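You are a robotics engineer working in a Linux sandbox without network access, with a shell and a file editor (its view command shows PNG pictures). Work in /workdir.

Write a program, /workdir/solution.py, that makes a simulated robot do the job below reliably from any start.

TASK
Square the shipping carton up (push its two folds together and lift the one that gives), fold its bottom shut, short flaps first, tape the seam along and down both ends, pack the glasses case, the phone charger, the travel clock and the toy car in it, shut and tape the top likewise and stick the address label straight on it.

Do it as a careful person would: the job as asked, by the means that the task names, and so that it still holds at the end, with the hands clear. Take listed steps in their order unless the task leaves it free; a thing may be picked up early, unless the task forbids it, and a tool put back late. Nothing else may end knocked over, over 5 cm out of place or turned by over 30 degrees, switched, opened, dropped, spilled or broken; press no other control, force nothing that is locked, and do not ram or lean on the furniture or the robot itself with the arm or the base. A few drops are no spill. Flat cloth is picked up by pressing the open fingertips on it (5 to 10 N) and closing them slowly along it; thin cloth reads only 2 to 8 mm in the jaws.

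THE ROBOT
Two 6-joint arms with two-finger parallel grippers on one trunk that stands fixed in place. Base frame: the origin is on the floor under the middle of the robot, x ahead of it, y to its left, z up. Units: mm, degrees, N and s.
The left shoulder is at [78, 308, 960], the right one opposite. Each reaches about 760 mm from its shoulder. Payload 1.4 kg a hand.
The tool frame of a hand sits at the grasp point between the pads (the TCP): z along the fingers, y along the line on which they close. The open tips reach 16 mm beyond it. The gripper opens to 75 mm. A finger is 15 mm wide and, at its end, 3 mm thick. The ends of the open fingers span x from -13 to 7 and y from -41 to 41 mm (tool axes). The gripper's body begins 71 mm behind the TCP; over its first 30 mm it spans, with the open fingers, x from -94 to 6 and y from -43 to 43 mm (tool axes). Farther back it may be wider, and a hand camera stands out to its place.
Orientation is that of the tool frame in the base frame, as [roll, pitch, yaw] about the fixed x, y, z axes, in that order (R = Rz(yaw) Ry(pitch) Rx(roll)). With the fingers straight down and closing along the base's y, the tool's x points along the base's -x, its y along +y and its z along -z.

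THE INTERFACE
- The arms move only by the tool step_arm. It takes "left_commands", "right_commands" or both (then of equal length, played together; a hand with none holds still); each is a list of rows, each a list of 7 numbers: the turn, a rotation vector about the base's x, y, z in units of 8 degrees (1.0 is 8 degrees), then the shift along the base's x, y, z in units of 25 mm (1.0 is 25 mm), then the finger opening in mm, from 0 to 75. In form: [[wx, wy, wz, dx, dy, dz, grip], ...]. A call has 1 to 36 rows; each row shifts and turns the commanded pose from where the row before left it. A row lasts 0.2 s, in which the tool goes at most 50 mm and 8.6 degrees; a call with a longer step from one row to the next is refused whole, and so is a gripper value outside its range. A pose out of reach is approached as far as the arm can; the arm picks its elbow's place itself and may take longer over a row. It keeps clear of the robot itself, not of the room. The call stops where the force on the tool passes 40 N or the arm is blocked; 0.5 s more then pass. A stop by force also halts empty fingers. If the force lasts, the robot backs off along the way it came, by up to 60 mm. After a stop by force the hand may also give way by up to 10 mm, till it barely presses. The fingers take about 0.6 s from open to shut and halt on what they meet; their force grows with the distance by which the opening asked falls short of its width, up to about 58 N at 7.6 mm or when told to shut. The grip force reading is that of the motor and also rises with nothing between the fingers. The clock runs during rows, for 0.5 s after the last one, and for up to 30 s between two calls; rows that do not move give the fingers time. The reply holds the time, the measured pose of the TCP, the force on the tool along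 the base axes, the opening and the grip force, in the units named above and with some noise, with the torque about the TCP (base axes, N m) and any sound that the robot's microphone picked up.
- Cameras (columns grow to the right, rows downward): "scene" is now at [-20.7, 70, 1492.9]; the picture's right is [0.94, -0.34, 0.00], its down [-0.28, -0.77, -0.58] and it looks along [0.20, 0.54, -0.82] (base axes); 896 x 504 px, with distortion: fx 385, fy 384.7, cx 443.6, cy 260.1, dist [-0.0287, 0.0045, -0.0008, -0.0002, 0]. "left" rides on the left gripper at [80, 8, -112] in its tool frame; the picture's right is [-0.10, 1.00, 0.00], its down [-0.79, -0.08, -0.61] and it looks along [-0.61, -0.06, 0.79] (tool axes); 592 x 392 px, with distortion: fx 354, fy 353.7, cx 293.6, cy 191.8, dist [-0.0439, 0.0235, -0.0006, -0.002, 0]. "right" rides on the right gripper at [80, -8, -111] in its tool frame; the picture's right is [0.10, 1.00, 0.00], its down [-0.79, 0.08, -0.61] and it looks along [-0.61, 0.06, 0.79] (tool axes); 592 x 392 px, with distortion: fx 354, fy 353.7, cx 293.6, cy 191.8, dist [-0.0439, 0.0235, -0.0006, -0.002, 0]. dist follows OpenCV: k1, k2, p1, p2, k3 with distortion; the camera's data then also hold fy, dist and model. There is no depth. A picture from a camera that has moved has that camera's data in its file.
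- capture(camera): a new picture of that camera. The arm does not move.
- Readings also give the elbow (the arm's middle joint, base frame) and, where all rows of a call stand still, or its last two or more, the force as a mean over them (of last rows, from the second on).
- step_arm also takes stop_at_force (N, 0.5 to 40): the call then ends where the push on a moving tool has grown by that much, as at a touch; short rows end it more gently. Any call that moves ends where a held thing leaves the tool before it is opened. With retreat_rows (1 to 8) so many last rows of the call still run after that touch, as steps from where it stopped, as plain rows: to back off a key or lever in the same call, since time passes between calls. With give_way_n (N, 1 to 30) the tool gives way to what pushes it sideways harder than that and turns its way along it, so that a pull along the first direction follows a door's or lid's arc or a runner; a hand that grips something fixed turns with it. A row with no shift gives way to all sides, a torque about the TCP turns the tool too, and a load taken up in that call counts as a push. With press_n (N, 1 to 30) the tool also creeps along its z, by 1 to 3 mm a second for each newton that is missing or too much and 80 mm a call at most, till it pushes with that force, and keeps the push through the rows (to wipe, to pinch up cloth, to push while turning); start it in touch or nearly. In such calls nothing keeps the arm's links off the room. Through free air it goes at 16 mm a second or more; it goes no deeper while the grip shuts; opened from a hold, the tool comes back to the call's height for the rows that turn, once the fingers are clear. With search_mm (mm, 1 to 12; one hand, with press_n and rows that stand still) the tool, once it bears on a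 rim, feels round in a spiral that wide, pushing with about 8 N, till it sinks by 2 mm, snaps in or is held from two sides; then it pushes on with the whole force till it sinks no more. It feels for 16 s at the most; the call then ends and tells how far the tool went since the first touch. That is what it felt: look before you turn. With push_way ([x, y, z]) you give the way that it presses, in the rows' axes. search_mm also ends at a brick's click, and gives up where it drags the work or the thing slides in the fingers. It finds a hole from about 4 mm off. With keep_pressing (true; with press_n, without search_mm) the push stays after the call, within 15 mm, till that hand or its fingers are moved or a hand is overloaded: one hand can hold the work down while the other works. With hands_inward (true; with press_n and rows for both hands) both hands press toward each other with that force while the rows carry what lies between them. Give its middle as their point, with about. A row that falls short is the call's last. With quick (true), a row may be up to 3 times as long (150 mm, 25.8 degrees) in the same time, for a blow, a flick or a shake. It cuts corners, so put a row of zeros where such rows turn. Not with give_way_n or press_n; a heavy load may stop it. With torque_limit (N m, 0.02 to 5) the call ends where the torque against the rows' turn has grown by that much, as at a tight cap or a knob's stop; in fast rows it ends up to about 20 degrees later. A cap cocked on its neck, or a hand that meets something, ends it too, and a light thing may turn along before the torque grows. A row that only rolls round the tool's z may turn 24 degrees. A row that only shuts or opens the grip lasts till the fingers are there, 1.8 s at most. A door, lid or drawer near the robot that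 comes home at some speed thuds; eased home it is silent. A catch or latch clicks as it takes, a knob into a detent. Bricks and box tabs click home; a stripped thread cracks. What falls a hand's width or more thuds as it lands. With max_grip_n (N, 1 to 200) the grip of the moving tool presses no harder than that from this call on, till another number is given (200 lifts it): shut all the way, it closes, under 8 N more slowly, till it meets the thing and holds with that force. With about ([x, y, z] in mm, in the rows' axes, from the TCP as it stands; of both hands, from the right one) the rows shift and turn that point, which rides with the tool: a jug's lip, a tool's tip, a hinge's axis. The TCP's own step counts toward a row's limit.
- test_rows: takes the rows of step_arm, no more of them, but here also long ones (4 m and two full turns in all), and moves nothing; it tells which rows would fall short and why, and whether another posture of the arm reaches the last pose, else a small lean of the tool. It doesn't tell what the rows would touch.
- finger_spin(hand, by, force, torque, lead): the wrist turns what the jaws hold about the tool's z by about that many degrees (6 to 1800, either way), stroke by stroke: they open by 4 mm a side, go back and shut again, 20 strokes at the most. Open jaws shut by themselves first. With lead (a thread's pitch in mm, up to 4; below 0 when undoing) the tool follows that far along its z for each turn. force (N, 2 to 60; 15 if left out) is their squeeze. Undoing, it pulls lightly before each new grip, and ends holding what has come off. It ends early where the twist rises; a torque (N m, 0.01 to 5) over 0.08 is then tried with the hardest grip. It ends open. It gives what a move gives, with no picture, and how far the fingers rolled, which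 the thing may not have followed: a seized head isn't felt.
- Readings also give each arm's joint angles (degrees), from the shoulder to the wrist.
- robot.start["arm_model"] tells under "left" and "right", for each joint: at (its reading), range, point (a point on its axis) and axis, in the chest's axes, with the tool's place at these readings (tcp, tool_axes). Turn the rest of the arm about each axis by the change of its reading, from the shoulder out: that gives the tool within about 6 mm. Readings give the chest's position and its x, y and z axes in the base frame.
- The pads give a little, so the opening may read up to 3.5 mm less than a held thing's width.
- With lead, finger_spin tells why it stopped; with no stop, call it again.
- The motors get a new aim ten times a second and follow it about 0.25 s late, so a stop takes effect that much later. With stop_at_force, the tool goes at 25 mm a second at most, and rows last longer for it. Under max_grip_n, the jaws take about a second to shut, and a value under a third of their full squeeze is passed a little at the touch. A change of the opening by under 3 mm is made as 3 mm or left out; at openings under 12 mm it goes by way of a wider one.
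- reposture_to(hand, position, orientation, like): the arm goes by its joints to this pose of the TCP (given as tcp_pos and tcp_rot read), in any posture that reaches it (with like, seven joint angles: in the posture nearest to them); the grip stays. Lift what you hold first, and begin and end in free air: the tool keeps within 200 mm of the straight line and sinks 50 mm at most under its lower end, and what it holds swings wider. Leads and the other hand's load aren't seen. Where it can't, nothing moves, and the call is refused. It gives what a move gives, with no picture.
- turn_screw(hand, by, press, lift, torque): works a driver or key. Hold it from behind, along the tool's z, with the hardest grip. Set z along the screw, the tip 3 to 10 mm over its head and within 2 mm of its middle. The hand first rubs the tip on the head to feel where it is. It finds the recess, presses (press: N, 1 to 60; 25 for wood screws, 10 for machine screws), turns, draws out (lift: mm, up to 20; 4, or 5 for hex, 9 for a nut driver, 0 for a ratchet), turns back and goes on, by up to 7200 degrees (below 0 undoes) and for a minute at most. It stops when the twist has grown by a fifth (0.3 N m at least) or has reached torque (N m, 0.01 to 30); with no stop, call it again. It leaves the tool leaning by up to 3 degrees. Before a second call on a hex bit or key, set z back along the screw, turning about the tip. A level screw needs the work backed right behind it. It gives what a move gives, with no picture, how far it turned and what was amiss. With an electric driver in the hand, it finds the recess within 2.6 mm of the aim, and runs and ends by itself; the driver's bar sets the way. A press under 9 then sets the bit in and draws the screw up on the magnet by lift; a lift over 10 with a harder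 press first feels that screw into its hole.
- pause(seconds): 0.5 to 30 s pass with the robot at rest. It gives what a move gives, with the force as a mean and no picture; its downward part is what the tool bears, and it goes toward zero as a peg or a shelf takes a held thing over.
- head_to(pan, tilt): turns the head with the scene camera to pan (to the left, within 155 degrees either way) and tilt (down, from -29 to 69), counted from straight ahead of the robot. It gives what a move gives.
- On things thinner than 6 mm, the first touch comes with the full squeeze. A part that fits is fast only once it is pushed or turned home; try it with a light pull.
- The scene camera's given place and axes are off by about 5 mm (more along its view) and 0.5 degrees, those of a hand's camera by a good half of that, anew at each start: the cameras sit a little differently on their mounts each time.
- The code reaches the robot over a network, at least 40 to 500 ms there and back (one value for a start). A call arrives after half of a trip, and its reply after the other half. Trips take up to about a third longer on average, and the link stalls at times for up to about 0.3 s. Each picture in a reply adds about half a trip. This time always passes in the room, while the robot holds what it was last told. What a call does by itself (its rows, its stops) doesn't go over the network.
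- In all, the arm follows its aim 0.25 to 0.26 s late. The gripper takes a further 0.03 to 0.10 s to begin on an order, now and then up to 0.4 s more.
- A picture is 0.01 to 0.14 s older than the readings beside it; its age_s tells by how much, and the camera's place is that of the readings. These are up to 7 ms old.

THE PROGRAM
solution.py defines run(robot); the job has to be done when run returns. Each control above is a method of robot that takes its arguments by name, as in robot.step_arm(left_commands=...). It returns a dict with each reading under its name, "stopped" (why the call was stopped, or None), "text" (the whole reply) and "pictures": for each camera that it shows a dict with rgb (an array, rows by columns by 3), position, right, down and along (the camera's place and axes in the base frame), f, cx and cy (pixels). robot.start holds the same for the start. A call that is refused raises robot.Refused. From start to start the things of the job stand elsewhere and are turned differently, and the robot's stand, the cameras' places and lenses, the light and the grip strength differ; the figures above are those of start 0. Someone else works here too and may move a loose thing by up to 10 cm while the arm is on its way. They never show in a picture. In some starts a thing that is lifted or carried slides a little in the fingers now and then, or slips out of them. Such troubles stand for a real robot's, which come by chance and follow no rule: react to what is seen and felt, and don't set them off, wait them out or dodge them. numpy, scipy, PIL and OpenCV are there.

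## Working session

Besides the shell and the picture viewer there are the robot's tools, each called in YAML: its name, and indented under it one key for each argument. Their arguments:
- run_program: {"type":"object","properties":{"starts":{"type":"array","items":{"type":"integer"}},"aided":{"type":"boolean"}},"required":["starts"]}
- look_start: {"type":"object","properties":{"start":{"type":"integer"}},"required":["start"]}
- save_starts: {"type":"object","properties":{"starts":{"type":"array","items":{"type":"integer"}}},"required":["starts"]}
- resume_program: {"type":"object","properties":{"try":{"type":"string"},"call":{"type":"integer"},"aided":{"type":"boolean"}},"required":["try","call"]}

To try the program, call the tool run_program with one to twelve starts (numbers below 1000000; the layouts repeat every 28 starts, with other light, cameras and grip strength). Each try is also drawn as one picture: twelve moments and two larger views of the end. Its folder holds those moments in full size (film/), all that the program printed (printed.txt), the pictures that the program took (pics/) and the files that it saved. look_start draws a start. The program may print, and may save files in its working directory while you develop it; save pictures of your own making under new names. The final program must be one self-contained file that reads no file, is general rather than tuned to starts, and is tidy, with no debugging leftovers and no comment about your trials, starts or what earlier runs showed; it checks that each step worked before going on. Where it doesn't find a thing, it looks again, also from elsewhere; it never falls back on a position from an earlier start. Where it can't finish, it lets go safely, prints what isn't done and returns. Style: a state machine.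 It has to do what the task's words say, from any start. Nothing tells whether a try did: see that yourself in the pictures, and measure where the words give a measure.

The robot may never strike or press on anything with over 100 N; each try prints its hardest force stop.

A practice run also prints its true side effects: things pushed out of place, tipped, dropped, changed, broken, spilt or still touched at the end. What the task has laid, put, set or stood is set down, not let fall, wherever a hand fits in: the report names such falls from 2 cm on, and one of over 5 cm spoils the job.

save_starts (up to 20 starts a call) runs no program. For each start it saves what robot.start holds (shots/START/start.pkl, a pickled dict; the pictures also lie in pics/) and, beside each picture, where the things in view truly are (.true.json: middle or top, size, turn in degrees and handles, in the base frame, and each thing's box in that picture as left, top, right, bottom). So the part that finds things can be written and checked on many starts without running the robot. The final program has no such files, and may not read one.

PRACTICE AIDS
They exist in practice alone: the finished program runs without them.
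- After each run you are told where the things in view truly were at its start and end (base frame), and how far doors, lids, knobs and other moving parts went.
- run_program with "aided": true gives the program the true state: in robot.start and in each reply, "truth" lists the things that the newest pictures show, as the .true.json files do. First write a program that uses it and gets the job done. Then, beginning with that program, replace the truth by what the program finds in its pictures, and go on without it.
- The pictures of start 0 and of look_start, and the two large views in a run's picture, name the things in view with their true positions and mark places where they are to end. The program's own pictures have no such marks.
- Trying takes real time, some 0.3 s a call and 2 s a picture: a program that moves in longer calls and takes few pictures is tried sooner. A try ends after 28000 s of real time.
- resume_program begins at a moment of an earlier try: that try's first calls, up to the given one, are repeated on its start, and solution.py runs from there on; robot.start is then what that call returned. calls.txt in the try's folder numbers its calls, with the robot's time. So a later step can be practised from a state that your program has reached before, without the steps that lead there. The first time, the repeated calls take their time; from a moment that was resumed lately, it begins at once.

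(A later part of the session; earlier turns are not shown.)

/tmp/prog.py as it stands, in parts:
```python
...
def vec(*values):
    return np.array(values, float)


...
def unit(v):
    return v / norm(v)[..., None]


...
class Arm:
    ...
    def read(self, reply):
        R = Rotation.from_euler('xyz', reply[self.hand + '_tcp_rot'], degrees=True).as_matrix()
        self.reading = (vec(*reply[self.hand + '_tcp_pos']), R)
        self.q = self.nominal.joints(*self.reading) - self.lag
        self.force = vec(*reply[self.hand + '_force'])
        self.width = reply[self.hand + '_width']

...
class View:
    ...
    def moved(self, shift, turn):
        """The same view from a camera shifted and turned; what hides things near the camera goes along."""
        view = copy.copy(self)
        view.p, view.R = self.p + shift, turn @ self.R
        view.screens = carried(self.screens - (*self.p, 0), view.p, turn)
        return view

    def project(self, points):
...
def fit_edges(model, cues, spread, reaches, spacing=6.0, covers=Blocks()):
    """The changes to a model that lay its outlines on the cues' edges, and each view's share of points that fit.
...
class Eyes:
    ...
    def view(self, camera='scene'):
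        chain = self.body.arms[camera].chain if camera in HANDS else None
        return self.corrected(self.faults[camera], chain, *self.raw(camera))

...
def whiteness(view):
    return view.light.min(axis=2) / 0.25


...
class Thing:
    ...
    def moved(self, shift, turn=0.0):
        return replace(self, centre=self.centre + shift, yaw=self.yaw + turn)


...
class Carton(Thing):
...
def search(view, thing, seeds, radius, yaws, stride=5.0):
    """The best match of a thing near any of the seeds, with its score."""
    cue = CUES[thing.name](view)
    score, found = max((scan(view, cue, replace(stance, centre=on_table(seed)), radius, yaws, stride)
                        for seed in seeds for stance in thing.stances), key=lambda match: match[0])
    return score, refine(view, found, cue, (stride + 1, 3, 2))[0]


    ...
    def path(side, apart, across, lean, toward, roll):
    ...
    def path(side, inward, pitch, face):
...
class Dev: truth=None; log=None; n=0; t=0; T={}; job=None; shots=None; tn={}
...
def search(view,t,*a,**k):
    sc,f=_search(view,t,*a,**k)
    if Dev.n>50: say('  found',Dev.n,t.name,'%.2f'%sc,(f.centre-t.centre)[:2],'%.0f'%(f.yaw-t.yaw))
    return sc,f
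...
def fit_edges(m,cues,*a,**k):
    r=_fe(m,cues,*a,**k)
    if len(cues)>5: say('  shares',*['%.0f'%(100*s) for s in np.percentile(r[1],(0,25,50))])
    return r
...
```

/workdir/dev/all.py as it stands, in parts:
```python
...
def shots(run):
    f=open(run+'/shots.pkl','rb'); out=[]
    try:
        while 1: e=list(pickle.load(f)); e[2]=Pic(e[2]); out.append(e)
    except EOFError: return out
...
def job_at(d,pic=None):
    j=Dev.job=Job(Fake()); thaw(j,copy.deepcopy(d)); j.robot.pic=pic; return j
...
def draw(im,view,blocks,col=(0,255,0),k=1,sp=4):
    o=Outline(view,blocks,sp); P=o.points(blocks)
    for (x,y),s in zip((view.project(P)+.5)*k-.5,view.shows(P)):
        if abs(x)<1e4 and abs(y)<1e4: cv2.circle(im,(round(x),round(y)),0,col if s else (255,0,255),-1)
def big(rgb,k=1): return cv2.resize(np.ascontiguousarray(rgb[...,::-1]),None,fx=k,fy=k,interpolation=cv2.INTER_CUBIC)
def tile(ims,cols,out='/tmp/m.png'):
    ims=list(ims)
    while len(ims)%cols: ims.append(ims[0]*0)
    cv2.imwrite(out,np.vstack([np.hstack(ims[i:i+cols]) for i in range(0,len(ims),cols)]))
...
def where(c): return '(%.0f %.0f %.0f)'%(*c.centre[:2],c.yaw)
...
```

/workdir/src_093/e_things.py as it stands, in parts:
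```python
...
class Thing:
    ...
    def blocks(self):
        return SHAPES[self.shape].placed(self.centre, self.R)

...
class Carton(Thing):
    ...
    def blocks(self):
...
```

```bash
cd /workdir && awk '/== fold_short_flaps 5/{p=1} p' runs/094_start59/log.txt | sed 's/ C=\([0-9-]*,[0-9-]*\),792/ C\1/; s/rw=88//' | cut -c1-130 | awk 'NR>10' | head -52
```

```text
540 insi l 4,-3,3 p4 w40 r -5,3,1 p2 w58 ltf=122 rtf=139 rw=87 C286,-34/115/90
541 insi l 2,-2,0 p4 w30 r -4,3,-1 p2 w52 ltf=128 rtf=150 rw=87 C287,-35/115/90
542 insi l -1,0,-3 p4 w18 r -4,1,-2 p2 w47 ltf=133 rtf=164 rw=87 C286,-36/116/90
543 insi l 0,-1,-2 p4 w34 r -4,3,-5 p2 w56 ltf=126 rtf=152 rw=87 C286,-36/116/90
544 insi l 4,-5,4 p0 w64 r -4,7,3 p0 w62 ltf=116 rtf=117 rw=87 C286,-36/116/90
545 insi l -2,-1,0 p0 w74 r -3,3,1 p0 w75 ltf=74 rtf=88 rw=87 C286,-36/116/90
546 insi l -1,-1,2 p0 w74 r -1,3,-1 p0 w75 ltf=74 rtf=88 rw=87 C286,-36/116/90
  seen 548 (350 4 -63.7) S c90 [89  0 89  0] -> (350 3 -63.0) S c90 [76  0 83  0] 0.88 err [132.  74.   1.] -179.0 
  seen 548 (350 4 -63.7) S c90 [0 0 0 0] -> (350 4 -63.1) S c90 [0 0 0 0] 0.62 err [132.  74.   1.] -179.1 
== fold_long_flaps 548 t 1494.5 cpu 271.6
  plan l 11/8 [29 28  0] r 11/10 [15 13  0]
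552 insi l -1,-1,-1 p0 w48 r 1,2,8 p0 w36 ltf=80 rtf=88 C286,-36/116/90
553 insi l -4,1,-2 p2 w48 r 2,2,12 p2 w36 ktf=4 ftf=4 ltf=80 rtf=88 C287,-35/116/90
554 insi l -2,3,-2 p5 w48 r 4,3,12 p5 w36 ktf=12 ftf=5 ltf=80 rtf=88 C287,-35/117/90
555 insi l -2,3,-3 p7 w48 r 4,2,12 p6 w37 ktf=22 ftf=5 ltf=80 rtf=88 C287,-35/117/90
556 insi l 5,6,1 p7 w48 r 4,2,12 p4 w36 ktf=26 ftf=5 ltf=80 rtf=88 C287,-35/117/90
557 insi l 4,6,1 p8 w48 r 4,3,12 p4 w36 ktf=27 ftf=5 ltf=80 rtf=88 C287,-35/117/90
558 insi l 13,10,8 p9 w44 r 3,2,11 p3 w36 ktf=28 ftf=5 ltf=80 rtf=88 C287,-35/117/90
559 insi l 10,9,7 p10 w45 r 3,2,11 p3 w36 ktf=30 ftf=5 ltf=81 rtf=88 C287,-35/117/90
560 insi l 7,8,5 p12 w45 r 3,2,11 p3 w36 ktf=33 ftf=5 ltf=82 rtf=88 C287,-35/117/90
561 insi l -26,-1,-13 p13 w44 r 3,2,12 p3 w36 ktf=67 ftf=5 ltf=87  C287,-35/117/90
562 insi l -57,5,-16 p12 w37 r 3,2,11 p2 w36 ktf=33 ftf=5 ltf=82 rtf=88  C287,-35/117/90
563 insi l -47,5,-15 p11 w27 r 10,6,13 p1 w36 ktf=44 ltf=84 rtf=88  C299,-28/115/90
564 insi l -43,5,-7 p10 w23 r 10,6,12 p0 w36 ktf=51 ltf=86 rtf=89  C304,-26/114/90
565 insi l -4,-2,-2 p0 w26 r 9,7,8 p0 w36 ktf=26 ltf=81 rtf=88  C315,-23/114/90
566 insi l -3,-3,-2 p0 w26 r 0,3,1 p0 w36 ktf=26 ltf=80 rtf=88  C310,-24/112/90
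567 insi l -19,-12,32 p0 w46 r 0,2,1 p0 w49 ktf=24 ltf=79 rtf=88  C=315,-23,796/112/91
568 insi l -20,-6,9 p0 w46 r 1,2,2 p0 w49 ltf=100 C362,1/110/90
569 insi l -13,-2,5 p2 w46 r 10,6,4 p2 w49 ltf=101 C362,1/110/90
570 insi l -17,-4,3 p4 w46 r 20,10,5 p4 w49 ltf=102 C362,1/110/90
571 insi l -24,-4,-2 p5 w46 r 28,11,5 p6 w49 ltf=105 C362,1/110/90
572 insi l -23,-3,-2 p4 w46 r 25,8,0 p6 w49 ltf=105 C362,1/110/90
573 insi l -23,-3,-2 p3 w46 r 18,3,-4 p6 w44 ltf=105 C362,1/110/90
574 insi l -22,-2,-3 p2 w46 r 11,-1,-6 p6 w38 ltf=105 C362,1/110/90
575 insi l -21,-2,-3 p1 w46 r 5,-6,-13 p6 w28 ltf=105 C362,1/110/90
576 insi l -21,-2,-3 p0 w46 r 9,-3,-1 p7 w23 ltf=105 C362,1/110/90
577 insi l -18,-6,9 p0 w47 r 12,2,-1 p0 w26 ktf=72 ftf=-7 ltf=88 rw=87 C368,7/106/90
578 insi l -3,-4,4 p0 w47 r 1,-1,-2 p0 w26 ktf=53 ltf=85 rw=87 C367,7/105/90
  seen 580 (350 3 -63.0) S c90 [90 46 90 46] -> (396 22 -74.1) S c90 [90 26 90 43] 0.48 err [102.  36.   1.] -179.1 
  seen 580 (350 3 -63.0) S c90 [76  0 83  0] -> (364 -4 -57.9) S c90 [22  0 78  0] 0.30 err [61. 30.  1.] -162.9 
  seen 580 (350 3 -63.0) S c90 [90 46 90 46] -> (436 33 -73.6) S c90 [90 49 90 -2] 0.77 err [142.  48.   1.] -178.6 
  seen 580 (350 3 -63.0) S c90 [76  0 83  0] -> (436 33 -71.9) S c90 [91  0 86  0] 0.63 err [141.  50.   1.] -176.9 
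SETBACK a long flap still stands up ['fold_long_flaps']
== recover 580 t 1583.8 cpu 319.7
581 back l -4,1,-2 p0 w47  C368,7/105/90
582 back r -5,0,2 p0 w26  C368,7/105/90
  seen 584 (436 33 -73.6) S c90 [90 49 90 -2] -> (437 33 -73.5) S c90 [90 49 90 -2] 0.79 err [142.  48.   1.] -178.5 
== fold_long_flaps 584 t 1591.5 cpu 320.2
  plan l 10/5 [21 40  0] r 10/9 [18 14  0]
590 insi l -1,0,3 p0 w47 r 5,2,11 p0 w36 ktf=50 ltf=85 rtf=89 rw=87 C368,7/105/90
591 insi l -3,0,5 p2 w47 r 2,1,12 p2 w36 ktf=51 ftf=5 ltf=85 rtf=89  C368,7/105/90
592 insi l -8,-2,3 p5 w47 r 4,0,13 p5 w36 ktf=54 ftf=5 ltf=86 rtf=89  C368,7/105/90
```

```bash
cd /workdir && python3 - <<'E'
import glob,re
for f in sorted(glob.glob('runs/09[14]_start*/log.txt')):
    t=open(f).read(); packed=False
    for blk in re.split(r'== ',t):
        packed|=blk.startswith('pack')
        if blk.startswith('fold_long') and packed:
            pl=list(re.finditer(r'plan l \S+ (\[.*?\]) r (\S+ \[.*?\])',blk))
            if not pl: continue
            L=[l for l in blk[pl[-1].end():].split('\n') if ' insi ' in l]
            if len(L)<3: continue
            g=lambda l:re.search(r' r (\S+)',l)[1]+' '+' '.join(re.findall(r'[lr]tf=\d+',l))
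            print(f[5:8],f[14:16],'FAIL' if 'SETBACK' in blk else 'ok  ',len(L),re.sub(' +',' ',pl[-1][1]+pl[-1][2]),'|',g(L[0]),'|',g(L[2]),'| maxp',max(int(re.search(r' p(\d+)',l)[1]) for l in L[:12]))
E
```

```text
091 43 ok   26 [28 34 0]11/10 [17 13 0] | 3,2,11 ltf=80 rtf=86 | 6,1,13 ltf=80 rtf=86 | maxp 11
091 44 ok   23 [30 16 0]11/11 [17 5 0] | -3,2,4 ltf=84 rtf=86 | -1,4,6 ltf=85 rtf=86 | maxp 7
091 45 ok   23 [27 28 0]11/11 [20 5 0] | 0,0,3 ltf=83 rtf=88 | 3,2,3 ltf=86 rtf=88 | maxp 7
091 49 ok   23 [29 20 0]10/10 [17 2 0] | 0,0,1 ltf=87 rtf=87 | 1,1,3 ltf=87 rtf=86 | maxp 8
094 53 ok   26 [29 13 0]11/11 [17 5 0] | -2,2,4 ltf=84 rtf=84 | 3,5,6 ltf=84 rtf=84 | maxp 9
094 54 ok   23 [28 37 0]12/11 [18 5 0] | -1,3,4 ltf=85 rtf=87 | 4,4,7 ltf=85 rtf=87 | maxp 7
094 55 ok   23 [28 31 0]12/11 [18 5 0] | 2,1,4 ltf=85 rtf=84 | 5,3,6 ltf=85 rtf=84 | maxp 9
094 57 ok   23 [28 34 0]12/11 [19 5 0] | 1,0,4 ltf=84 | 4,0,5 ltf=85 | maxp 7
094 58 ok   26 [28 35 0]12/11 [18 5 0] | 0,0,3 ltf=84 rtf=88 | 1,1,5 ltf=85 rtf=86 | maxp 8
094 59 FAIL 27 [29 28 0]11/10 [15 13 0] | 1,2,8 ltf=80 rtf=88 | 4,3,12 ltf=80 rtf=88 | maxp 13
094 59 FAIL 25 [21 40 0]10/9 [18 14 0] | 5,2,11 ltf=85 rtf=89 | 4,0,13 ltf=86 rtf=89 | maxp 7
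094 59 FAIL 23 [29 33 0]10/10 [16 7 0] | -1,2,5 ltf=85 rtf=88 | 17,8,9 ltf=86 rtf=89 | maxp 7
094 59 ok   23 [24 40 0]10/10 [18 10 0] | 2,1,4 ltf=86 rtf=89 | 16,6,8 ltf=86 rtf=89 | maxp 7
094 61 ok   23 [29 31 0]11/11 [17 6 0] | 1,1,4 ltf=84 | 4,1,8 ltf=84 | maxp 8
094 62 ok   26 [27 38 0]11/11 [18 5 0] | 0,1,10 ltf=81 rtf=82 | 3,2,8 ltf=85 rtf=82 | maxp 12
094 63 ok   23 [27 35 0]9/9 [15 0 0] | 3,2,9 ltf=81 rtf=82 | 1,0,3 ltf=89 rtf=82 | maxp 8
094 64 ok   23 [29 24 0]10/10 [17 3 0] | -3,1,2 ltf=85 rtf=86 | 2,5,4 ltf=86 rtf=86 | maxp 7
```

```bash
cd /workdir && grep -B8 "SETBACK the carton has not turned" runs/094_start61/log.txt | cut -c1-170; grep -B7 -m1 "SETBACK" runs/094_start59/log.txt | cut -c1-170;  grep -B4 "SETBACK the arm was stopped (stopped in row 1 (right" runs/094_start59/log.txt | cut -c1-170; grep -h ">>" runs/094*/log.txt | grep -v "heard: \(rip\|snap\)[ripsna, ]*$" | cut -c1-110 | awk '{$2=""; print}' | sort | uniq -c | sort -rn | head -20
```

```text
  plan l 25/25 [45  0  0] r 25/24 [ 43 -21   0]
326 perf l 2,1,2 p0 w75 r -2,1,4 p0 w75 rw=87 C=487,6,866/102/90
  seen 328 (427 -13 -79.3) S c90 [90 90 90 90] -> (423 -8 -77.6) S c90 [90 90 90 90] 0.80 err [-139.  -30.    1.] -179.6 
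  seen 328 (439 -23 -61.7) S c90 [90 90 90 90] -> (423 -8 -77.6) S c90 [90 90 90 90] 0.81 err [-139.  -30.    1.] -179.6 
  plan l 22/16 [64 11  0] r 25/25 [54  0  0]
335 perf l -2,2,0 p0 w75 r -5,9,8 p0 w75 rw=87 C=508,20,867/112/90
  seen 337 (423 -8 -77.6) L c90 [0 0 0 0] -> (433 -6 -66.2) L c90 [0 0 0 0] 0.34 err [-75. -24.  30.] -179.2 
  seen 337 (423 -8 -77.6) S c90 [90 90 90 90] -> (447 -7 -66.5) S c90 [90 90 90 90] 0.84 err [-132.  -56.    1.] -179.5 
SETBACK the carton has not turned over ['tip_over']
67 swin r 20,25,15 p4 w75 
68 swin r 4,7,4 p1 w75 
69 squa r -1,2,1 p0 w75 
70 squa l -2,0,1 p0 w0 
71 hold l -1,2,0 p0 w0 
76 hold l -11,5,-4 p0 w0 
  >> 78 stopped in row 1 (left hand): the force on the tool passed its limit at 63 N (the readings are from after the stop); the commanded pose is now the measured one
SETBACK the arm was stopped (stopped in row 1 (left hand): the force on the tool passed its limit at 63 N (the readings are from after the stop); the commanded pose is no
656 insi l 0,1,22 p4 w46 r -14,-9,-3 p9 w39 ftf=27 rw=88 C=408,-41,792/120/90
657 insi l 1,2,21 p2 w46 r -27,-15,2 p10 w29 ftf=21 rw=88 C=408,-41,792/120/90
  >> 658 stopped in row 1 (right hand): the held thing left the tool; the commanded pose is now the measured one
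658 insi l 0,0,0 p0 w46 r 0,0,0 p0 w28 ktf=79 ftf=11 ltf=89 rw=88 C=408,-41,792/120/90
SETBACK the arm was stopped (stopped in row 1 (right hand): the held thing left the tool; the commanded pose is now the measured one) ['fold_long_flaps', 'perform', 'insi
      3 >>  the right wrist leant on something, up to 5 N
      2 >>  the right wrist leant on something, up to 10 N
      2 >>  stopped in row 1 (right hand): the held thing left the tool; the commanded pose is now the measured o
      2 >>  left hand out of reach, approached as far as the arm can: row 4 (row 4: the arm would meet the robot'
      1 >>  the right forearm leant on something, up to 15 N stopped in row 11 (right hand): the force on the tool
      1 >>  stopped in row 9 (left hand): the held thing left the tool; the commanded pose is now the measured on
      1 >>  stopped in row 7 (right hand): the force on the tool passed its limit at 40 N (the readings are from af
      1 >>  stopped in row 4 (left hand): the held thing left the tool; the commanded pose is now the measured on
      1 >>  stopped in row 2 (left hand): the held thing left the tool; the commanded pose is now the measured on
      1 >>  stopped in row 14 (right hand): the force on the tool passed its limit at 44 N (the readings are from
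      1 >>  stopped in row 1 (left hand): the force on the tool passed its limit at 63 N (the readings are from af
      1 >>  left hand out of reach, approached as far as the arm can: row 3 (row 3: the arm would meet the robot'
      1 >>  left hand out of reach, approached as far as the arm can: row 15 (row 15: the arm would meet the robo
      1 >>  heard: thud
```

```bash
cd /workdir && grep -n "'label'\|'feeder'" src/e_things.py | cut -c1-220; cat > /tmp/a.py <<'E'
import sys; sys.path.insert(0,'dev')
from all import *
ims=[]
for s in (62,57,61):
    S=shots('runs/094_start%d'%s); E=[e for e in S if e[6]=='stick_label']
    e=E[0]; j=job_at(e[3],e[2]); v=j.eyes.view('right'); lab=job_at(E[1][3]).things['label']
    im=big(v.rgb if hasattr(v,'rgb') else e[2]['rgb'],2); draw(im,v,lab.blocks,k=2); draw(im,v,j.things['feeder'].blocks,(255,255,0),k=2)
    x,y=(v.project(lab.blocks.centre[0])*2).astype(int); im=cv2.copyMakeBorder(im,250,250,250,250,0)[y:y+500,x+30:x+470]; ims.append(im)
    T=[t for ee in S[:20] for t in ee[4] or [] if t['name'] in('address label','label feeder')]
    print(s,where(lab),where(j.things['feeder']),{t['name'][:5]:(t['centre'],t['size']) for t in T})
tile(ims,3)
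E
python3 /tmp/a.py
```

```text
11:    'feeder': Blocks(upright((0, 10, 37), (120, 100, 74))),
12:    'label': Blocks(upright((0, 0, 74.5), (76, 114, 1))),
29:CUES = {'carton': brownness, 'table': colour, 'leaflet': whiteness, 'tray': colour, 'feeder': darkness,
30:        'label': whiteness, 'gun': brownness, 'case': leather, 'charger': whiteness, 'clock': tealness, 'car': redness}
32:CONVINCING = dict.fromkeys(CUES, 0.52) | {'clock': 0.42, 'leaflet': 0.48, 'charger': 0.72, 'label': 0.7}
266:    label = find(Thing('label', NONE), blobs(view, print_closed, 815, 80, 12), 20, range(0, 180, 5), 4)
267:    find(Thing('feeder', NONE), [label.centre], 36, [label.yaw, label.yaw - 180], 4)
62 (715 -352 292) (746 -330 113) {'addre': ([718.0, -343.0, 815.0], [76.0, 114.0, 0.0]), 'label': ([742.0, -333.0, 777.0], [120.0, 118.0, 75.0])}
57 (439 -506 236) (455 -516 -124) {'addre': ([447.0, -502.0, 815.0], [76.0, 114.0, 0.0])}
61 (509 -352 256) (530 -354 -104) {'addre': ([496.0, -348.0, 815.0], [76.0, 114.0, 0.0]), 'label': ([521.0, -354.0, 777.0], [120.0, 118.0, 75.0])}
```

View /tmp/m.png

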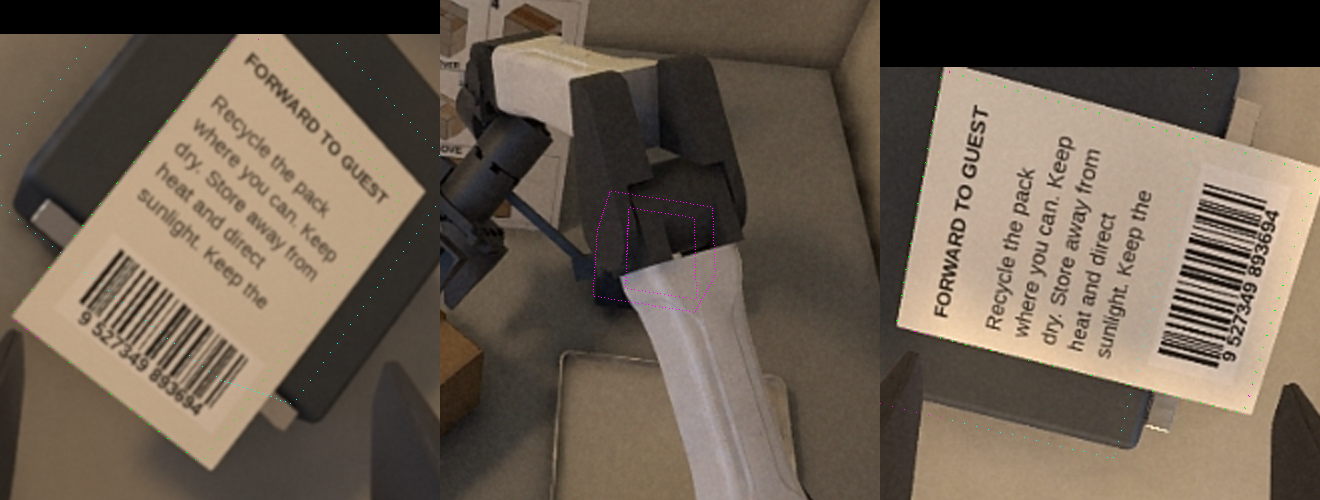

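```bash
cd /workdir
sed -n 1,100p src/e_things.py | cut -c1-190; grep -n "^def \|^class " src/d_sight.py src/e_things.py | cut -c1-150 | sed 's/src.//'
```

```text
# ---------------------------------------------------------------- the things

LENGTH, WIDTH, BOARD, FLAP, SLOT = 220.0, 150.0, 3.7, 76.0, 6.0
LONG_HINGE, SHORT_HINGE = 50.7, 46.8             # from the middle of the walls
LEAFLET_LEAN = 33.0

SHAPES = {
    'table': Blocks(upright((0, 0, -1), (1200, 820, 2))),
    'leaflet': Blocks((rot(X, -LEAFLET_LEAN) @ Z * 148.5, rot(X, -LEAFLET_LEAN), (210, 1, 148.5))),
    'tray': Blocks(upright((0, 0, 13), (240, 200, 2))),
    'feeder': Blocks(upright((0, 10, 37), (120, 100, 74))),
    'label': Blocks(upright((0, 0, 74.5), (76, 114, 1))),
    'gun': Blocks(upright((-90, -17, 29), (125, 20, 30)),
                  *(upright((35, 8, 29), (108, 21.5, 50), yaw) for yaw in np.arange(0, 180, 22.5))),
    'case': rounded((0, 0, 22), vec(145, 54, 36), 9),
    'charger': Blocks(upright((0, 0, 31), (30, 42, 2))),
    'clock': rounded((0, 0, 32), vec(56, 28, 56), 5),
    'toppled clock': rounded((0, 0, 18), vec(56, 56, 28), 5),
    'car': Blocks(upright((0, 0, 22), (30, 75, 15)), upright((0, 7, 35), (26, 38, 12))),
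}
# What is in the arms' way, where that is more; nothing is known of the room on either side of the table.
BULK = {
    'table': Blocks(upright((-700, -200, 0), (200, 1600, 2000)), upright((700, -200, 0), (200, 1600, 2000))),
    'tray': Blocks(upright((0, 0, 7), (240, 200, 14))),
    'gun': SHAPES['gun'] + Blocks(upright((115, -30, 29), (82, 70, 58)), upright((35, -5, 29), (130, 90, 58))),
    'charger': Blocks(upright((0, 0, 18), (30, 42, 28))),
    'car': Blocks(upright((0, 0, 23), (40, 76, 38))),
}
CUES = {'carton': brownness, 'table': colour, 'leaflet': whiteness, 'tray': colour, 'feeder': darkness,
        'label': whiteness, 'gun': brownness, 'case': leather, 'charger': whiteness, 'clock': tealness, 'car': redness}
# The scores from which a match in a view of the whole table is beyond doubt.
CONVINCING = dict.fromkeys(CUES, 0.52) | {'clock': 0.42, 'leaflet': 0.48, 'charger': 0.72, 'label': 0.7}


@dataclass
class Thing:
    """A rigid thing on the table."""
    name: str
    centre: np.ndarray
    yaw: float = 0.0
    toppled: bool = field(default=False, kw_only=True)

    @cached_property
    def R(self):
        return rot(Z, self.yaw)

    @property
    def shape(self):
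        return 'toppled ' * self.toppled + self.name

    @property
    def stances(self):
        """The ways in which the thing may have come to rest."""
        stances = (replace(self, toppled=toppled) for toppled in (False, True))
        return [stance for stance in stances if not stance.toppled or stance.shape in SHAPES]

    @property
    def blocks(self):
        return SHAPES[self.shape].placed(self.centre, self.R)

    @property
    def bulk(self):
        return BULK[self.name].placed(self.centre, self.R) if self.name in BULK else self.blocks

    @property
    def place(self):
        return vec(*self.centre[:2], self.yaw)

    def at(self, place):
        return replace(self, centre=on_table(place), yaw=place[2])

    def point(self, *local):
        return self.centre + self.R @ local

    def way_to(self, other):
        """How far it is to another place, where a degree counts as two millimetres."""
        return math.hypot(norm(other.centre - self.centre), 2 * wrap(other.yaw - self.yaw))

    def moved(self, shift, turn=0.0):
        return replace(self, centre=self.centre + shift, yaw=self.yaw + turn)


@dataclass
class Flap:
    """The hinge of a flap: its middle, the ways along it, into the carton and up the open flap, and its length."""
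    hinge: np.ndarray
    along: np.ndarray
    inward: np.ndarray
    up: np.ndarray
    length: float

    def radial(self, angle):
        return self.up * cos(angle) + self.inward * sin(angle)

    def normal(self, angle):
        """The way that the flap's outer face looks."""
        return self.radial(angle - 90)

    def point(self, angle, radius, off=0.0, along=0.0):
        return self.hinge + self.radial(angle) * radius + self.normal(angle) * off + self.along * along
d_sight.py:3:class View:
d_sight.py:50:def sample(image, pixels):
d_sight.py:58:def contrast(inside, outside):
d_sight.py:64:class Outline:
d_sight.py:89:def find_edges(cue, pixels, normals, reach):
d_sight.py:101:def fit_edges(model, cues, spread, reaches, spacing=6.0, covers=Blocks()):
d_sight.py:129:def scan(view, cue, thing, radius, yaws, stride=5.0):
d_sight.py:150:def evidence(view, cue, blocks):
d_sight.py:163:def blobs(view, cue, height, size, count=4):
d_sight.py:174:class Eyes:
d_sight.py:237:def brownness(view):
d_sight.py:241:def red_tint(view):
d_sight.py:246:def redness(view):
d_sight.py:250:def leather(view):
d_sight.py:256:def tealness(view):
d_sight.py:260:def whiteness(view):
d_sight.py:264:def darkness(view):
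d_sight.py:268:def colour(view):
d_sight.py:272:def cardboard(view):
e_things.py:36:class Thing:
e_things.py:84:class Flap:
e_things.py:108:class Carton(Thing):
e_things.py:182:def on_table(point):
e_things.py:186:def inside_edge(table, points):
e_things.py:191:def refine(view, thing, cue, reaches=(5, 3, 2), covers=Blocks()):
e_things.py:202:def search(view, thing, seeds, radius, yaws, stride=5.0):
e_things.py:210:def has_moved(view, thing):
e_things.py:217:def match_carton(view, guess, radius, turn):
e_things.py:250:def survey(view):
e_things.py:274:def slot_light(view, carton):
e_things.py:281:def tape_shows(view, points, across):
e_things.py:289:def handle_end(view):
e_things.py:299:def prong_lines(view, charger):
```

```bash
cd /workdir && awk '/^def scan/{p=1} /^def survey/{p=0} p' src/e_things.py; awk '/^def fit_edges/{p=1} /^class Eyes/{p=0} p' src/d_sight.py
```

```text
def fit_edges(model, cues, spread, reaches, spacing=6.0, covers=Blocks()):
    """The changes to a model that lay its outlines on the cues' edges, and each view's share of points that fit.

    model(changes) gives a view and some blocks for each cue; spread is how large each change may well be.
    """
    changes = np.zeros(len(spread))
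    for reach in reaches:
        scene = model(changes)
        outlines = [Outline(view, blocks, spacing, covers) for view, blocks in scene]
        found = []
        for (view, blocks), outline, cue in zip(scene, outlines, cues):
            points, normals = outline.points(blocks), outline.normals(view, blocks)
            found.append((normals, view.shows(points), *find_edges(cue, view.project(points), normals, reach)))
        normals, shown, offsets, strength = map(np.concatenate, zip(*found))
        places = [dot(normals, np.concatenate([view.project(outline.points(blocks))
                                               for (view, blocks), outline in zip(model(changes + nudge), outlines)]))
                  for nudge in np.vstack([0 * spread, np.diag(0.01 * spread)])]
        slopes = (places[1:] - places[0]).T / (0.01 * spread)
        step, noise = np.zeros(len(spread)), max(0.6, reach / 4)
        for _ in range(6):
            weights = shown * np.clip(2 * strength - 0.6, 0, 1) / (noise ** 2 + (offsets - slopes @ step) ** 2)
            step = np.linalg.solve((slopes.T * weights) @ slopes + np.diag(spread ** -2.0),
                                   (slopes.T * weights) @ offsets - changes / spread ** 2)
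        changes = changes + step
    return changes, [(shown & (abs(offsets) < 1.5) & (strength > 0.4)).sum() / max(shown.sum(), 0.25 * len(shown))
                     for _, shown, offsets, strength in found]


def scan(view, cue, thing, radius, yaws, stride=5.0):
    """The place within a radius, and the yaw among those given, at which a thing's outline shows best."""
    ticks = np.arange(-(radius // stride), radius // stride + 1) * stride
    shifts = np.stack(np.meshgrid(ticks, ticks, [0]), axis=-1).reshape(-1, 1, 3)
    open_view = 1 - view.hidden().astype(np.float32)
    best = (-np.inf, thing)
    for yaw in yaws:
        turned = thing.moved(NONE, yaw - thing.yaw)
        blocks = turned.blocks
        outline = Outline(view, blocks, max(7.0, blocks.half.max() / 8))
        points = outline.points(blocks)
        aside = outline.normals(view, blocks) * (1.2 + 0.6 * stride * view.K[0, 0] / norm(thing.centre - view.p))
        pixels = view.project(points + shifts)
        clear = np.clip(contrast(sample(cue, pixels - aside), sample(cue, pixels + aside)), -0.5, 1.3)
        seen = sample(open_view, pixels)[..., 0]
        scores = dot(np.tanh(clear), seen) / np.maximum(seen.sum(axis=1), 0.75 * len(points))
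        if scores.max() > best[0]:
            best = (scores.max(), turned.moved(shifts[scores.argmax(), 0]))
    return best


def evidence(view, cue, blocks):
    """The length of outline that shows where these blocks have it, less the length that does not.

    Edges that lie on each other in the picture count once.
    """
    outline = Outline(view, blocks, 8.0)
    points = outline.points(blocks)
    pixels = view.project(points)
    strength = find_edges(cue, pixels, outline.normals(view, blocks), 1.5)[1]
    crowding = np.exp(-(norm(pixels - pixels[:, None]) / 6) ** 2).sum(axis=1)
    return 16 * dot((np.tanh(strength) - 0.55) / crowding, view.shows(points))


def blobs(view, cue, height, size, count=4):
    """The places at some height over the table where the cue stands out most over a patch of this size."""
    grid = np.stack(np.meshgrid(np.arange(-100, 1000, 5.0), np.arange(-900, 900, 5.0), [height]), axis=-1)[:, :, 0]
    pixels = view.project(grid)
    inside = (pixels > 0).all(axis=-1) & (pixels < view.light.shape[1::-1]).all(axis=-1)
    plan = sample(cue, pixels)[..., 0]
    plan = (cv2.GaussianBlur(plan, (0, 0), size / 20) - cv2.GaussianBlur(plan, (0, 0), size / 9)) * inside
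    peaks = plan * (plan == cv2.dilate(plan, np.ones((9, 9))))
    return grid.reshape(-1, 3)[np.argsort(-peaks, axis=None)[:count]]
```

```bash
cd /workdir && sed -n 191,216p src/e_things.py; sed -n 174,235p src/d_sight.py; cat dev/ed.py
```

```text
def refine(view, thing, cue, reaches=(5, 3, 2), covers=Blocks()):
    """A thing's exact place, from a near guess, and the share of its outline that shows there."""
    def placed(changes):
        return thing.moved(vec(*changes[:2], 0), changes[2])

    spacing = max(3.0, thing.blocks.half.max() / 30)
    changes, shares = fit_edges(lambda changes: [(view, placed(changes).blocks)], [cue], vec(15, 15, 8),
                                reaches, spacing, covers)
    return placed(changes), shares[0]


def search(view, thing, seeds, radius, yaws, stride=5.0):
    """The best match of a thing near any of the seeds, with its score."""
    cue = CUES[thing.name](view)
    score, found = max((scan(view, cue, replace(stance, centre=on_table(seed)), radius, yaws, stride)
                        for seed in seeds for stance in thing.stances), key=lambda match: match[0])
    return score, refine(view, found, cue, (stride + 1, 3, 2))[0]


def has_moved(view, thing):
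    """Whether a thing shows clearly better somewhere else than at its place."""
    cue, turns = (cardboard(view), vec(0)) if thing.name == 'carton' else (CUES[thing.name](view), vec(0, 180))
    here, elsewhere = (scan(view, cue, thing, radius, thing.yaw + turns, 6)[0] for radius in (6, 108))
    return elsewhere - here > np.clip(0.47 - here, 0.13, 0.25)


class Eyes:
    """The three cameras, with the faults of their mounts."""

    def __init__(self, robot, body):
        self.robot, self.body = robot, body
        self.faults = {camera: np.zeros(6) for camera in ('scene', *HANDS)}
        self.calibrated = False

    def raw(self, camera):
        """A view placed as the robot reads it, with the posture of the arm that carries the camera."""
        picture = self.robot.capture(camera=camera)['pictures'][camera]
        arms = self.body.arms
        screens = [arm.nominal.balls(arm.q, arm.width) if hand == camera else arm.balls(arm.q)
                   for hand, arm in arms.items()]
        view = View(picture, np.vstack(screens))
        return (view, arms[camera].reading, arms[camera].q) if camera in arms else (view,)

    @staticmethod
    def corrected(faults, chain, view, reading=None, q=None):
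        """A raw view, placed where its camera truly was."""
        shift, turn = NONE, np.eye(3)
        if reading:
            p, R = chain.pose(q)
            turn = R @ reading[1].T
            shift = p + turn @ (view.p - reading[0]) - view.p
        view = view.moved(shift, turn)
        view.p, view.R = view.p + view.R @ faults[:3], view.R @ from_rotvec(faults[3:])
        return view

    def view(self, camera='scene'):
        chain = self.body.arms[camera].chain if camera in HANDS else None
        return self.corrected(self.faults[camera], chain, *self.raw(camera))

    def calibrate(self, shots, thing):
        """Find the faults of arms and cameras from raw views of one thing; tell where it is."""
        arm_spread = [1, 0.4, 0.4, 1.3, 1.8, 2.2, 4, 3, 3, 0.6, 0.5, 2.5, 2.5, 3, 0.25, 0.25, 0.2]
        spread = vec(*arm_spread, *arm_spread, 5, 5, 8, 0.5, 0.5, 0.5, 15, 15, 3)

        def unpack(changes):
            chains = {hand: Chain(hand, changes[k:k + 11]) for hand, k in zip(HANDS, (0, 17))}
            faults = {'left': changes[11:17], 'right': changes[28:34], 'scene': changes[34:40]}
            return chains, faults, thing.moved(vec(*changes[40:42], 0), changes[42])

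        def model(changes):
            chains, faults, placed = unpack(changes)
            blocks = placed.blocks
            return [(self.corrected(faults[camera], chains.get(camera), *shot), blocks) for camera, shot in shots]

        cues = [brownness(shot[0]) for _, shot in shots]
        changes, shares = fit_edges(model, cues, spread, (50, 35, 20, 10, 5, 3, 3), spacing=8)
        if np.median(shares) < 0.5:
            raise Setback('the views of the carton do not agree')
        chains, self.faults, placed = unpack(changes)
        for hand, arm in self.body.arms.items():
            q = arm.joints(arm.aim)
            arm.chain = chains[hand]
            arm.aim = arm.posture(q)
        self.calibrated = True
        return placed


# Cues: images in which a thing stands out from its surroundings by about 1.
import glob
def sub(f,*pairs):
    f=f if '/' in f else glob.glob('/workdir/src/*%s*.py'%f)[0]; s=open(f).read()
    for a,b in zip(pairs[::2],pairs[1::2]):
        assert s.count(a)==1,(f,a,s.count(a)); s=s.replace(a,b)
    open(f,'w').write(s)
def put(f,text,after=None):
    """replace (or add) each def/class in text, at its indentation"""
    import re
    f=f if '/' in f else glob.glob('/workdir/src/*%s*.py'%f)[0]; L=open(f).read().rstrip('\n').split('\n')
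    N=text.strip('\n').split('\n'); ind=len(N[0])-len(N[0].lstrip())
    def spans(L):
        out={}
        for i,l in enumerate(L):
            m=re.match(' {%d}(def|class) (\\w+)'%ind,l)
            if m:
                a=i
                while a and L[a-1].strip().startswith('@'): a-=1
                b=i+1
                while b<len(L) and (not L[b].strip() or len(L[b])-len(L[b].lstrip())>ind): b+=1
                while not L[b-1].strip(): b-=1
                out.setdefault(m[2],[]).append((a,b))
        return out
    for name,((a,b),) in spans(N).items():
        S=spans(L)
        if name in S: assert len(S[name])==1,name; (c,d),=S[name]; L[c:d]=N[a:b]
        else: d=S[after][-1][1] if after else len(L); L[d:d]=['']*(1 if ind else 2)+N[a:b]
        after=name
    open(f,'w').write('\n'.join(L)+'\n')
```

```bash
cd /workdir && cat > /tmp/a.py <<'E'
import sys; sys.path.insert(0,'dev')
from all import *
Dev.log=open('/dev/null','w')
for run in sorted(glob.glob('runs/09[14]_start*')):
    S=shots(run); E=[e for e in S if e[6]=='stick_label' and e[1]=='right']
    if not E: continue
    e=E[-1]; j=job_at(e[3],e[2]); v=j.eyes.view('right'); t=j.things['label']
    sc,lab=search(v,t,[t.centre],21,t.yaw+np.arange(-30,31,6),3)
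    ch,sh=fit_edges(lambda c:[(v,lab.moved(c[:3],c[3]).blocks)],[whiteness(v)],vec(15,15,15,8),(8,5,3,2),3)
    T=[t for ee in S[:20] for t in ee[4] or [] if t['name']=='address label']
    m=re.findall(r'set_ r (\S+) p0 (w\d+)',open(run+'/log.txt').read())[-1]
    print(run[5:],'%.2f'%sc,'tilt %.0f'%np.degrees(np.arccos(-unit(lab.blocks.centre[0]-v.p)[2])),'free',(ch[:3]@lab.R),'%.2f'%sh[0],'err',((lab.centre+Z*75-T[0]['centre'])@lab.R) if T else '',m)
E
python3 /tmp/a.py
```

```text
091_start43 0.49 tilt 3 free [-0.2 -0.2 -0.9] 0.50 err [ -16.5 -246.9    0. ] ('0,0,-1', 'w0')
091_start44 0.21 tilt 5 free [ 2.9 -8.1 24.5] 0.28 err [ -27.1 -170.4    0. ] ('1,0,7', 'w0')
091_start45 0.86 tilt 2 free [-0.3  0.1  2.2] 1.00 err [-0.2 -0.3  0. ] ('1,0,6', 'w0')
091_start49 0.49 tilt 6 free [1.1 0.8 5.5] 0.54 err [   3.8 -216.2    0. ] ('0,0,0', 'w0')
094_start53 0.69 tilt 3 free [-1.7  1.8  9.1] 1.00 err [ 5.3 -3.9  0. ] ('2,-3,12', 'w0')
094_start54 0.80 tilt 12 free [-0.8  0.2  6.1] 1.00 err [-2.2 10.3  0. ] ('2,1,11', 'w0')
094_start57 0.80 tilt 4 free [-0.5 -0.9  4. ] 1.00 err [13.4 -8.5  0. ] ('-4,-4,8', 'w3')
094_start58 0.86 tilt 27 free [-0.2 -1.1  3.5] 1.00 err [15.4 -4.4  0. ] ('2,1,8', 'w0')
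094_start59 0.76 tilt 5 free [1.  1.  6.7] 0.97 err [-4.4 -0.7  0. ] ('2,1,9', 'w0')
094_start61 0.75 tilt 1 free [ 1.  -1.5  6.2] 1.00 err [ 0.9 14.1  0. ] ('2,0,14', 'w0')
094_start62 0.57 tilt 20 free [-0.9 -0.3 14.2] 1.00 err [ 7.4 -6.2  0. ] ('2,-1,7', 'w4')
094_start64 0.78 tilt 18 free [ 1.1 -0.5  9.9] 1.00 err [-1.1  0.9  0. ] ('1,1,9', 'w0')
```

```bash
cd /workdir && python3 - <<'E'
import glob,re,collections
import numpy as np
D=collections.defaultdict(list)
for f in sorted(glob.glob('runs/094_start*/log.txt')):
    for blk in re.split(r'== ',open(f).read()):
        if blk.startswith(('tape','pack','tidy')):
            for n,name,sc,rest in re.findall(r'found (\d+) (\w+) (\S+) (.*)',blk):
                D[name].append(float(sc)); sh=np.hypot(*map(float,re.findall(r'[-\d.]+',rest)[:2]))
                if sh>14 or (name=='gun' and float(sc)<.6): print(f[14:16],n,name,sc,rest,end=' | ')
print()
for k,v in D.items(): print(k,len(v),np.percentile(v,(0,5,10,25,50,90)).round(2))
E
```

```text
57 219 gun 0.48 [3.7 4.2] 1 | 57 280 gun 0.45 [ 4.7 -1.8] 0 | 57 280 gun 0.38 [ 4.7 -1.8] 0 | 57 285 gun 0.53 [0.3 2.6] 0 | 57 532 gun 0.42 [-1.8 -1.5] -0 | 57 532 gun 0.37 [ 67.4 -18.2] -165 | 57 536 gun 0.46 [0.1 2.8] 0 | 57 602 gun 0.43 [1.6 1.4] 0 | 57 602 gun 0.41 [31.8 24.1] -63 | 57 608 gun 0.49 [1.3 5. ] 0 | 57 655 gun 0.47 [ 0.6 -4.6] -0 | 59 312 gun 0.58 [0.7 0.6] 1 | 59 363 gun 0.56 [-0.6 -1.1] -0 | 59 705 gun 0.54 [0.7 0.8] 0 | 59 763 gun 0.50 [-14.9   0.8] 1 | 59 797 gun 0.61 [22.8  0.8] 1 | 59 825 gun 0.59 [8.5 0.7] 1 | 59 861 gun 0.55 [8.7 1. ] 1 | 61 538 gun 0.53 [-0.7  3.4] 2 | 62 371 case 0.57 [  1.8 -14.6] -2 | 63 342 gun 0.57 [-2.5  9.2] 8 | 63 427 gun 0.49 [ 0.1 -6.4] 12 | 63 445 gun 0.40 [1.5 0.6] -6 | 63 445 gun 0.47 [60.  31.1] -140 | 63 447 gun 0.82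 [20.7 29.7] -73 | 
gun 71 [0.37 0.42 0.46 0.56 0.7  0.77]
charger 10 [0.81 0.82 0.84 0.84 0.86 0.86]
car 10 [0.59 0.62 0.65 0.68 0.7  0.76]
case 10 [0.57 0.57 0.57 0.63 0.64 0.76]
clock 10 [0.71 0.71 0.71 0.74 0.77 0.8 ]
```

```bash
cd /workdir && sed -n 58,62p src/d_sight.py; sed -n 237,273p src/d_sight.py | grep -v '^$'; cat > /tmp/a.py <<'E'
import sys; sys.path.insert(0,'dev')
from all import *
Dev.log=open('/dev/null','w'); ims=[]
for s,n in ((57,532),(59,763),(63,427)):
    e=[e for e in shots('runs/094_start%d'%s) if e[0]==n][0]; j=job_at(e[3],e[2]); v=j.eyes.view('left'); t=j.things['gun']
    sc,g=search(v,t,[t.centre],21,t.yaw+np.arange(-30,31,6),3)
    im=big(e[2]['rgb']); draw(im,v,g.blocks,sp=2); ims.append(cv2.resize(im,None,fx=.75,fy=.75,interpolation=cv2.INTER_AREA))
tile(ims,3)
E
python3 /tmp/a.py
```

```text
def contrast(inside, outside):
    """With one channel, how much higher the inside is; with more, how much it differs."""
    step = inside - outside
    return step[..., 0] if step.shape[-1] == 1 else norm(step)

def brownness(view):
    return (view.light[..., 0] - view.light[..., 2]) / 0.3
def red_tint(view):
    tint = view.light[..., 0] - view.light[..., 1]
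    return tint - np.median(tint)
def redness(view):
    return np.clip(red_tint(view) - 0.25, 0, 0.5) / 0.35
def leather(view):
    tint = cv2.GaussianBlur(red_tint(view), (0, 0), 1)
    near_red = cv2.dilate((tint > 0.6).astype(np.float32), np.ones((7, 7)))
    return np.clip(tint, 0, 0.3) / 0.2 * (1 - near_red)
def tealness(view):
    return np.clip(-red_tint(view), 0, 0.5) / 0.3
def whiteness(view):
    return view.light.min(axis=2) / 0.25
def darkness(view):
    return -view.light[..., 0] / 0.6
def colour(view):
    return view.light / 0.25
def cardboard(view):
    return np.dstack([1.4 * brownness(view), view.light[..., 1] / 0.4])
```

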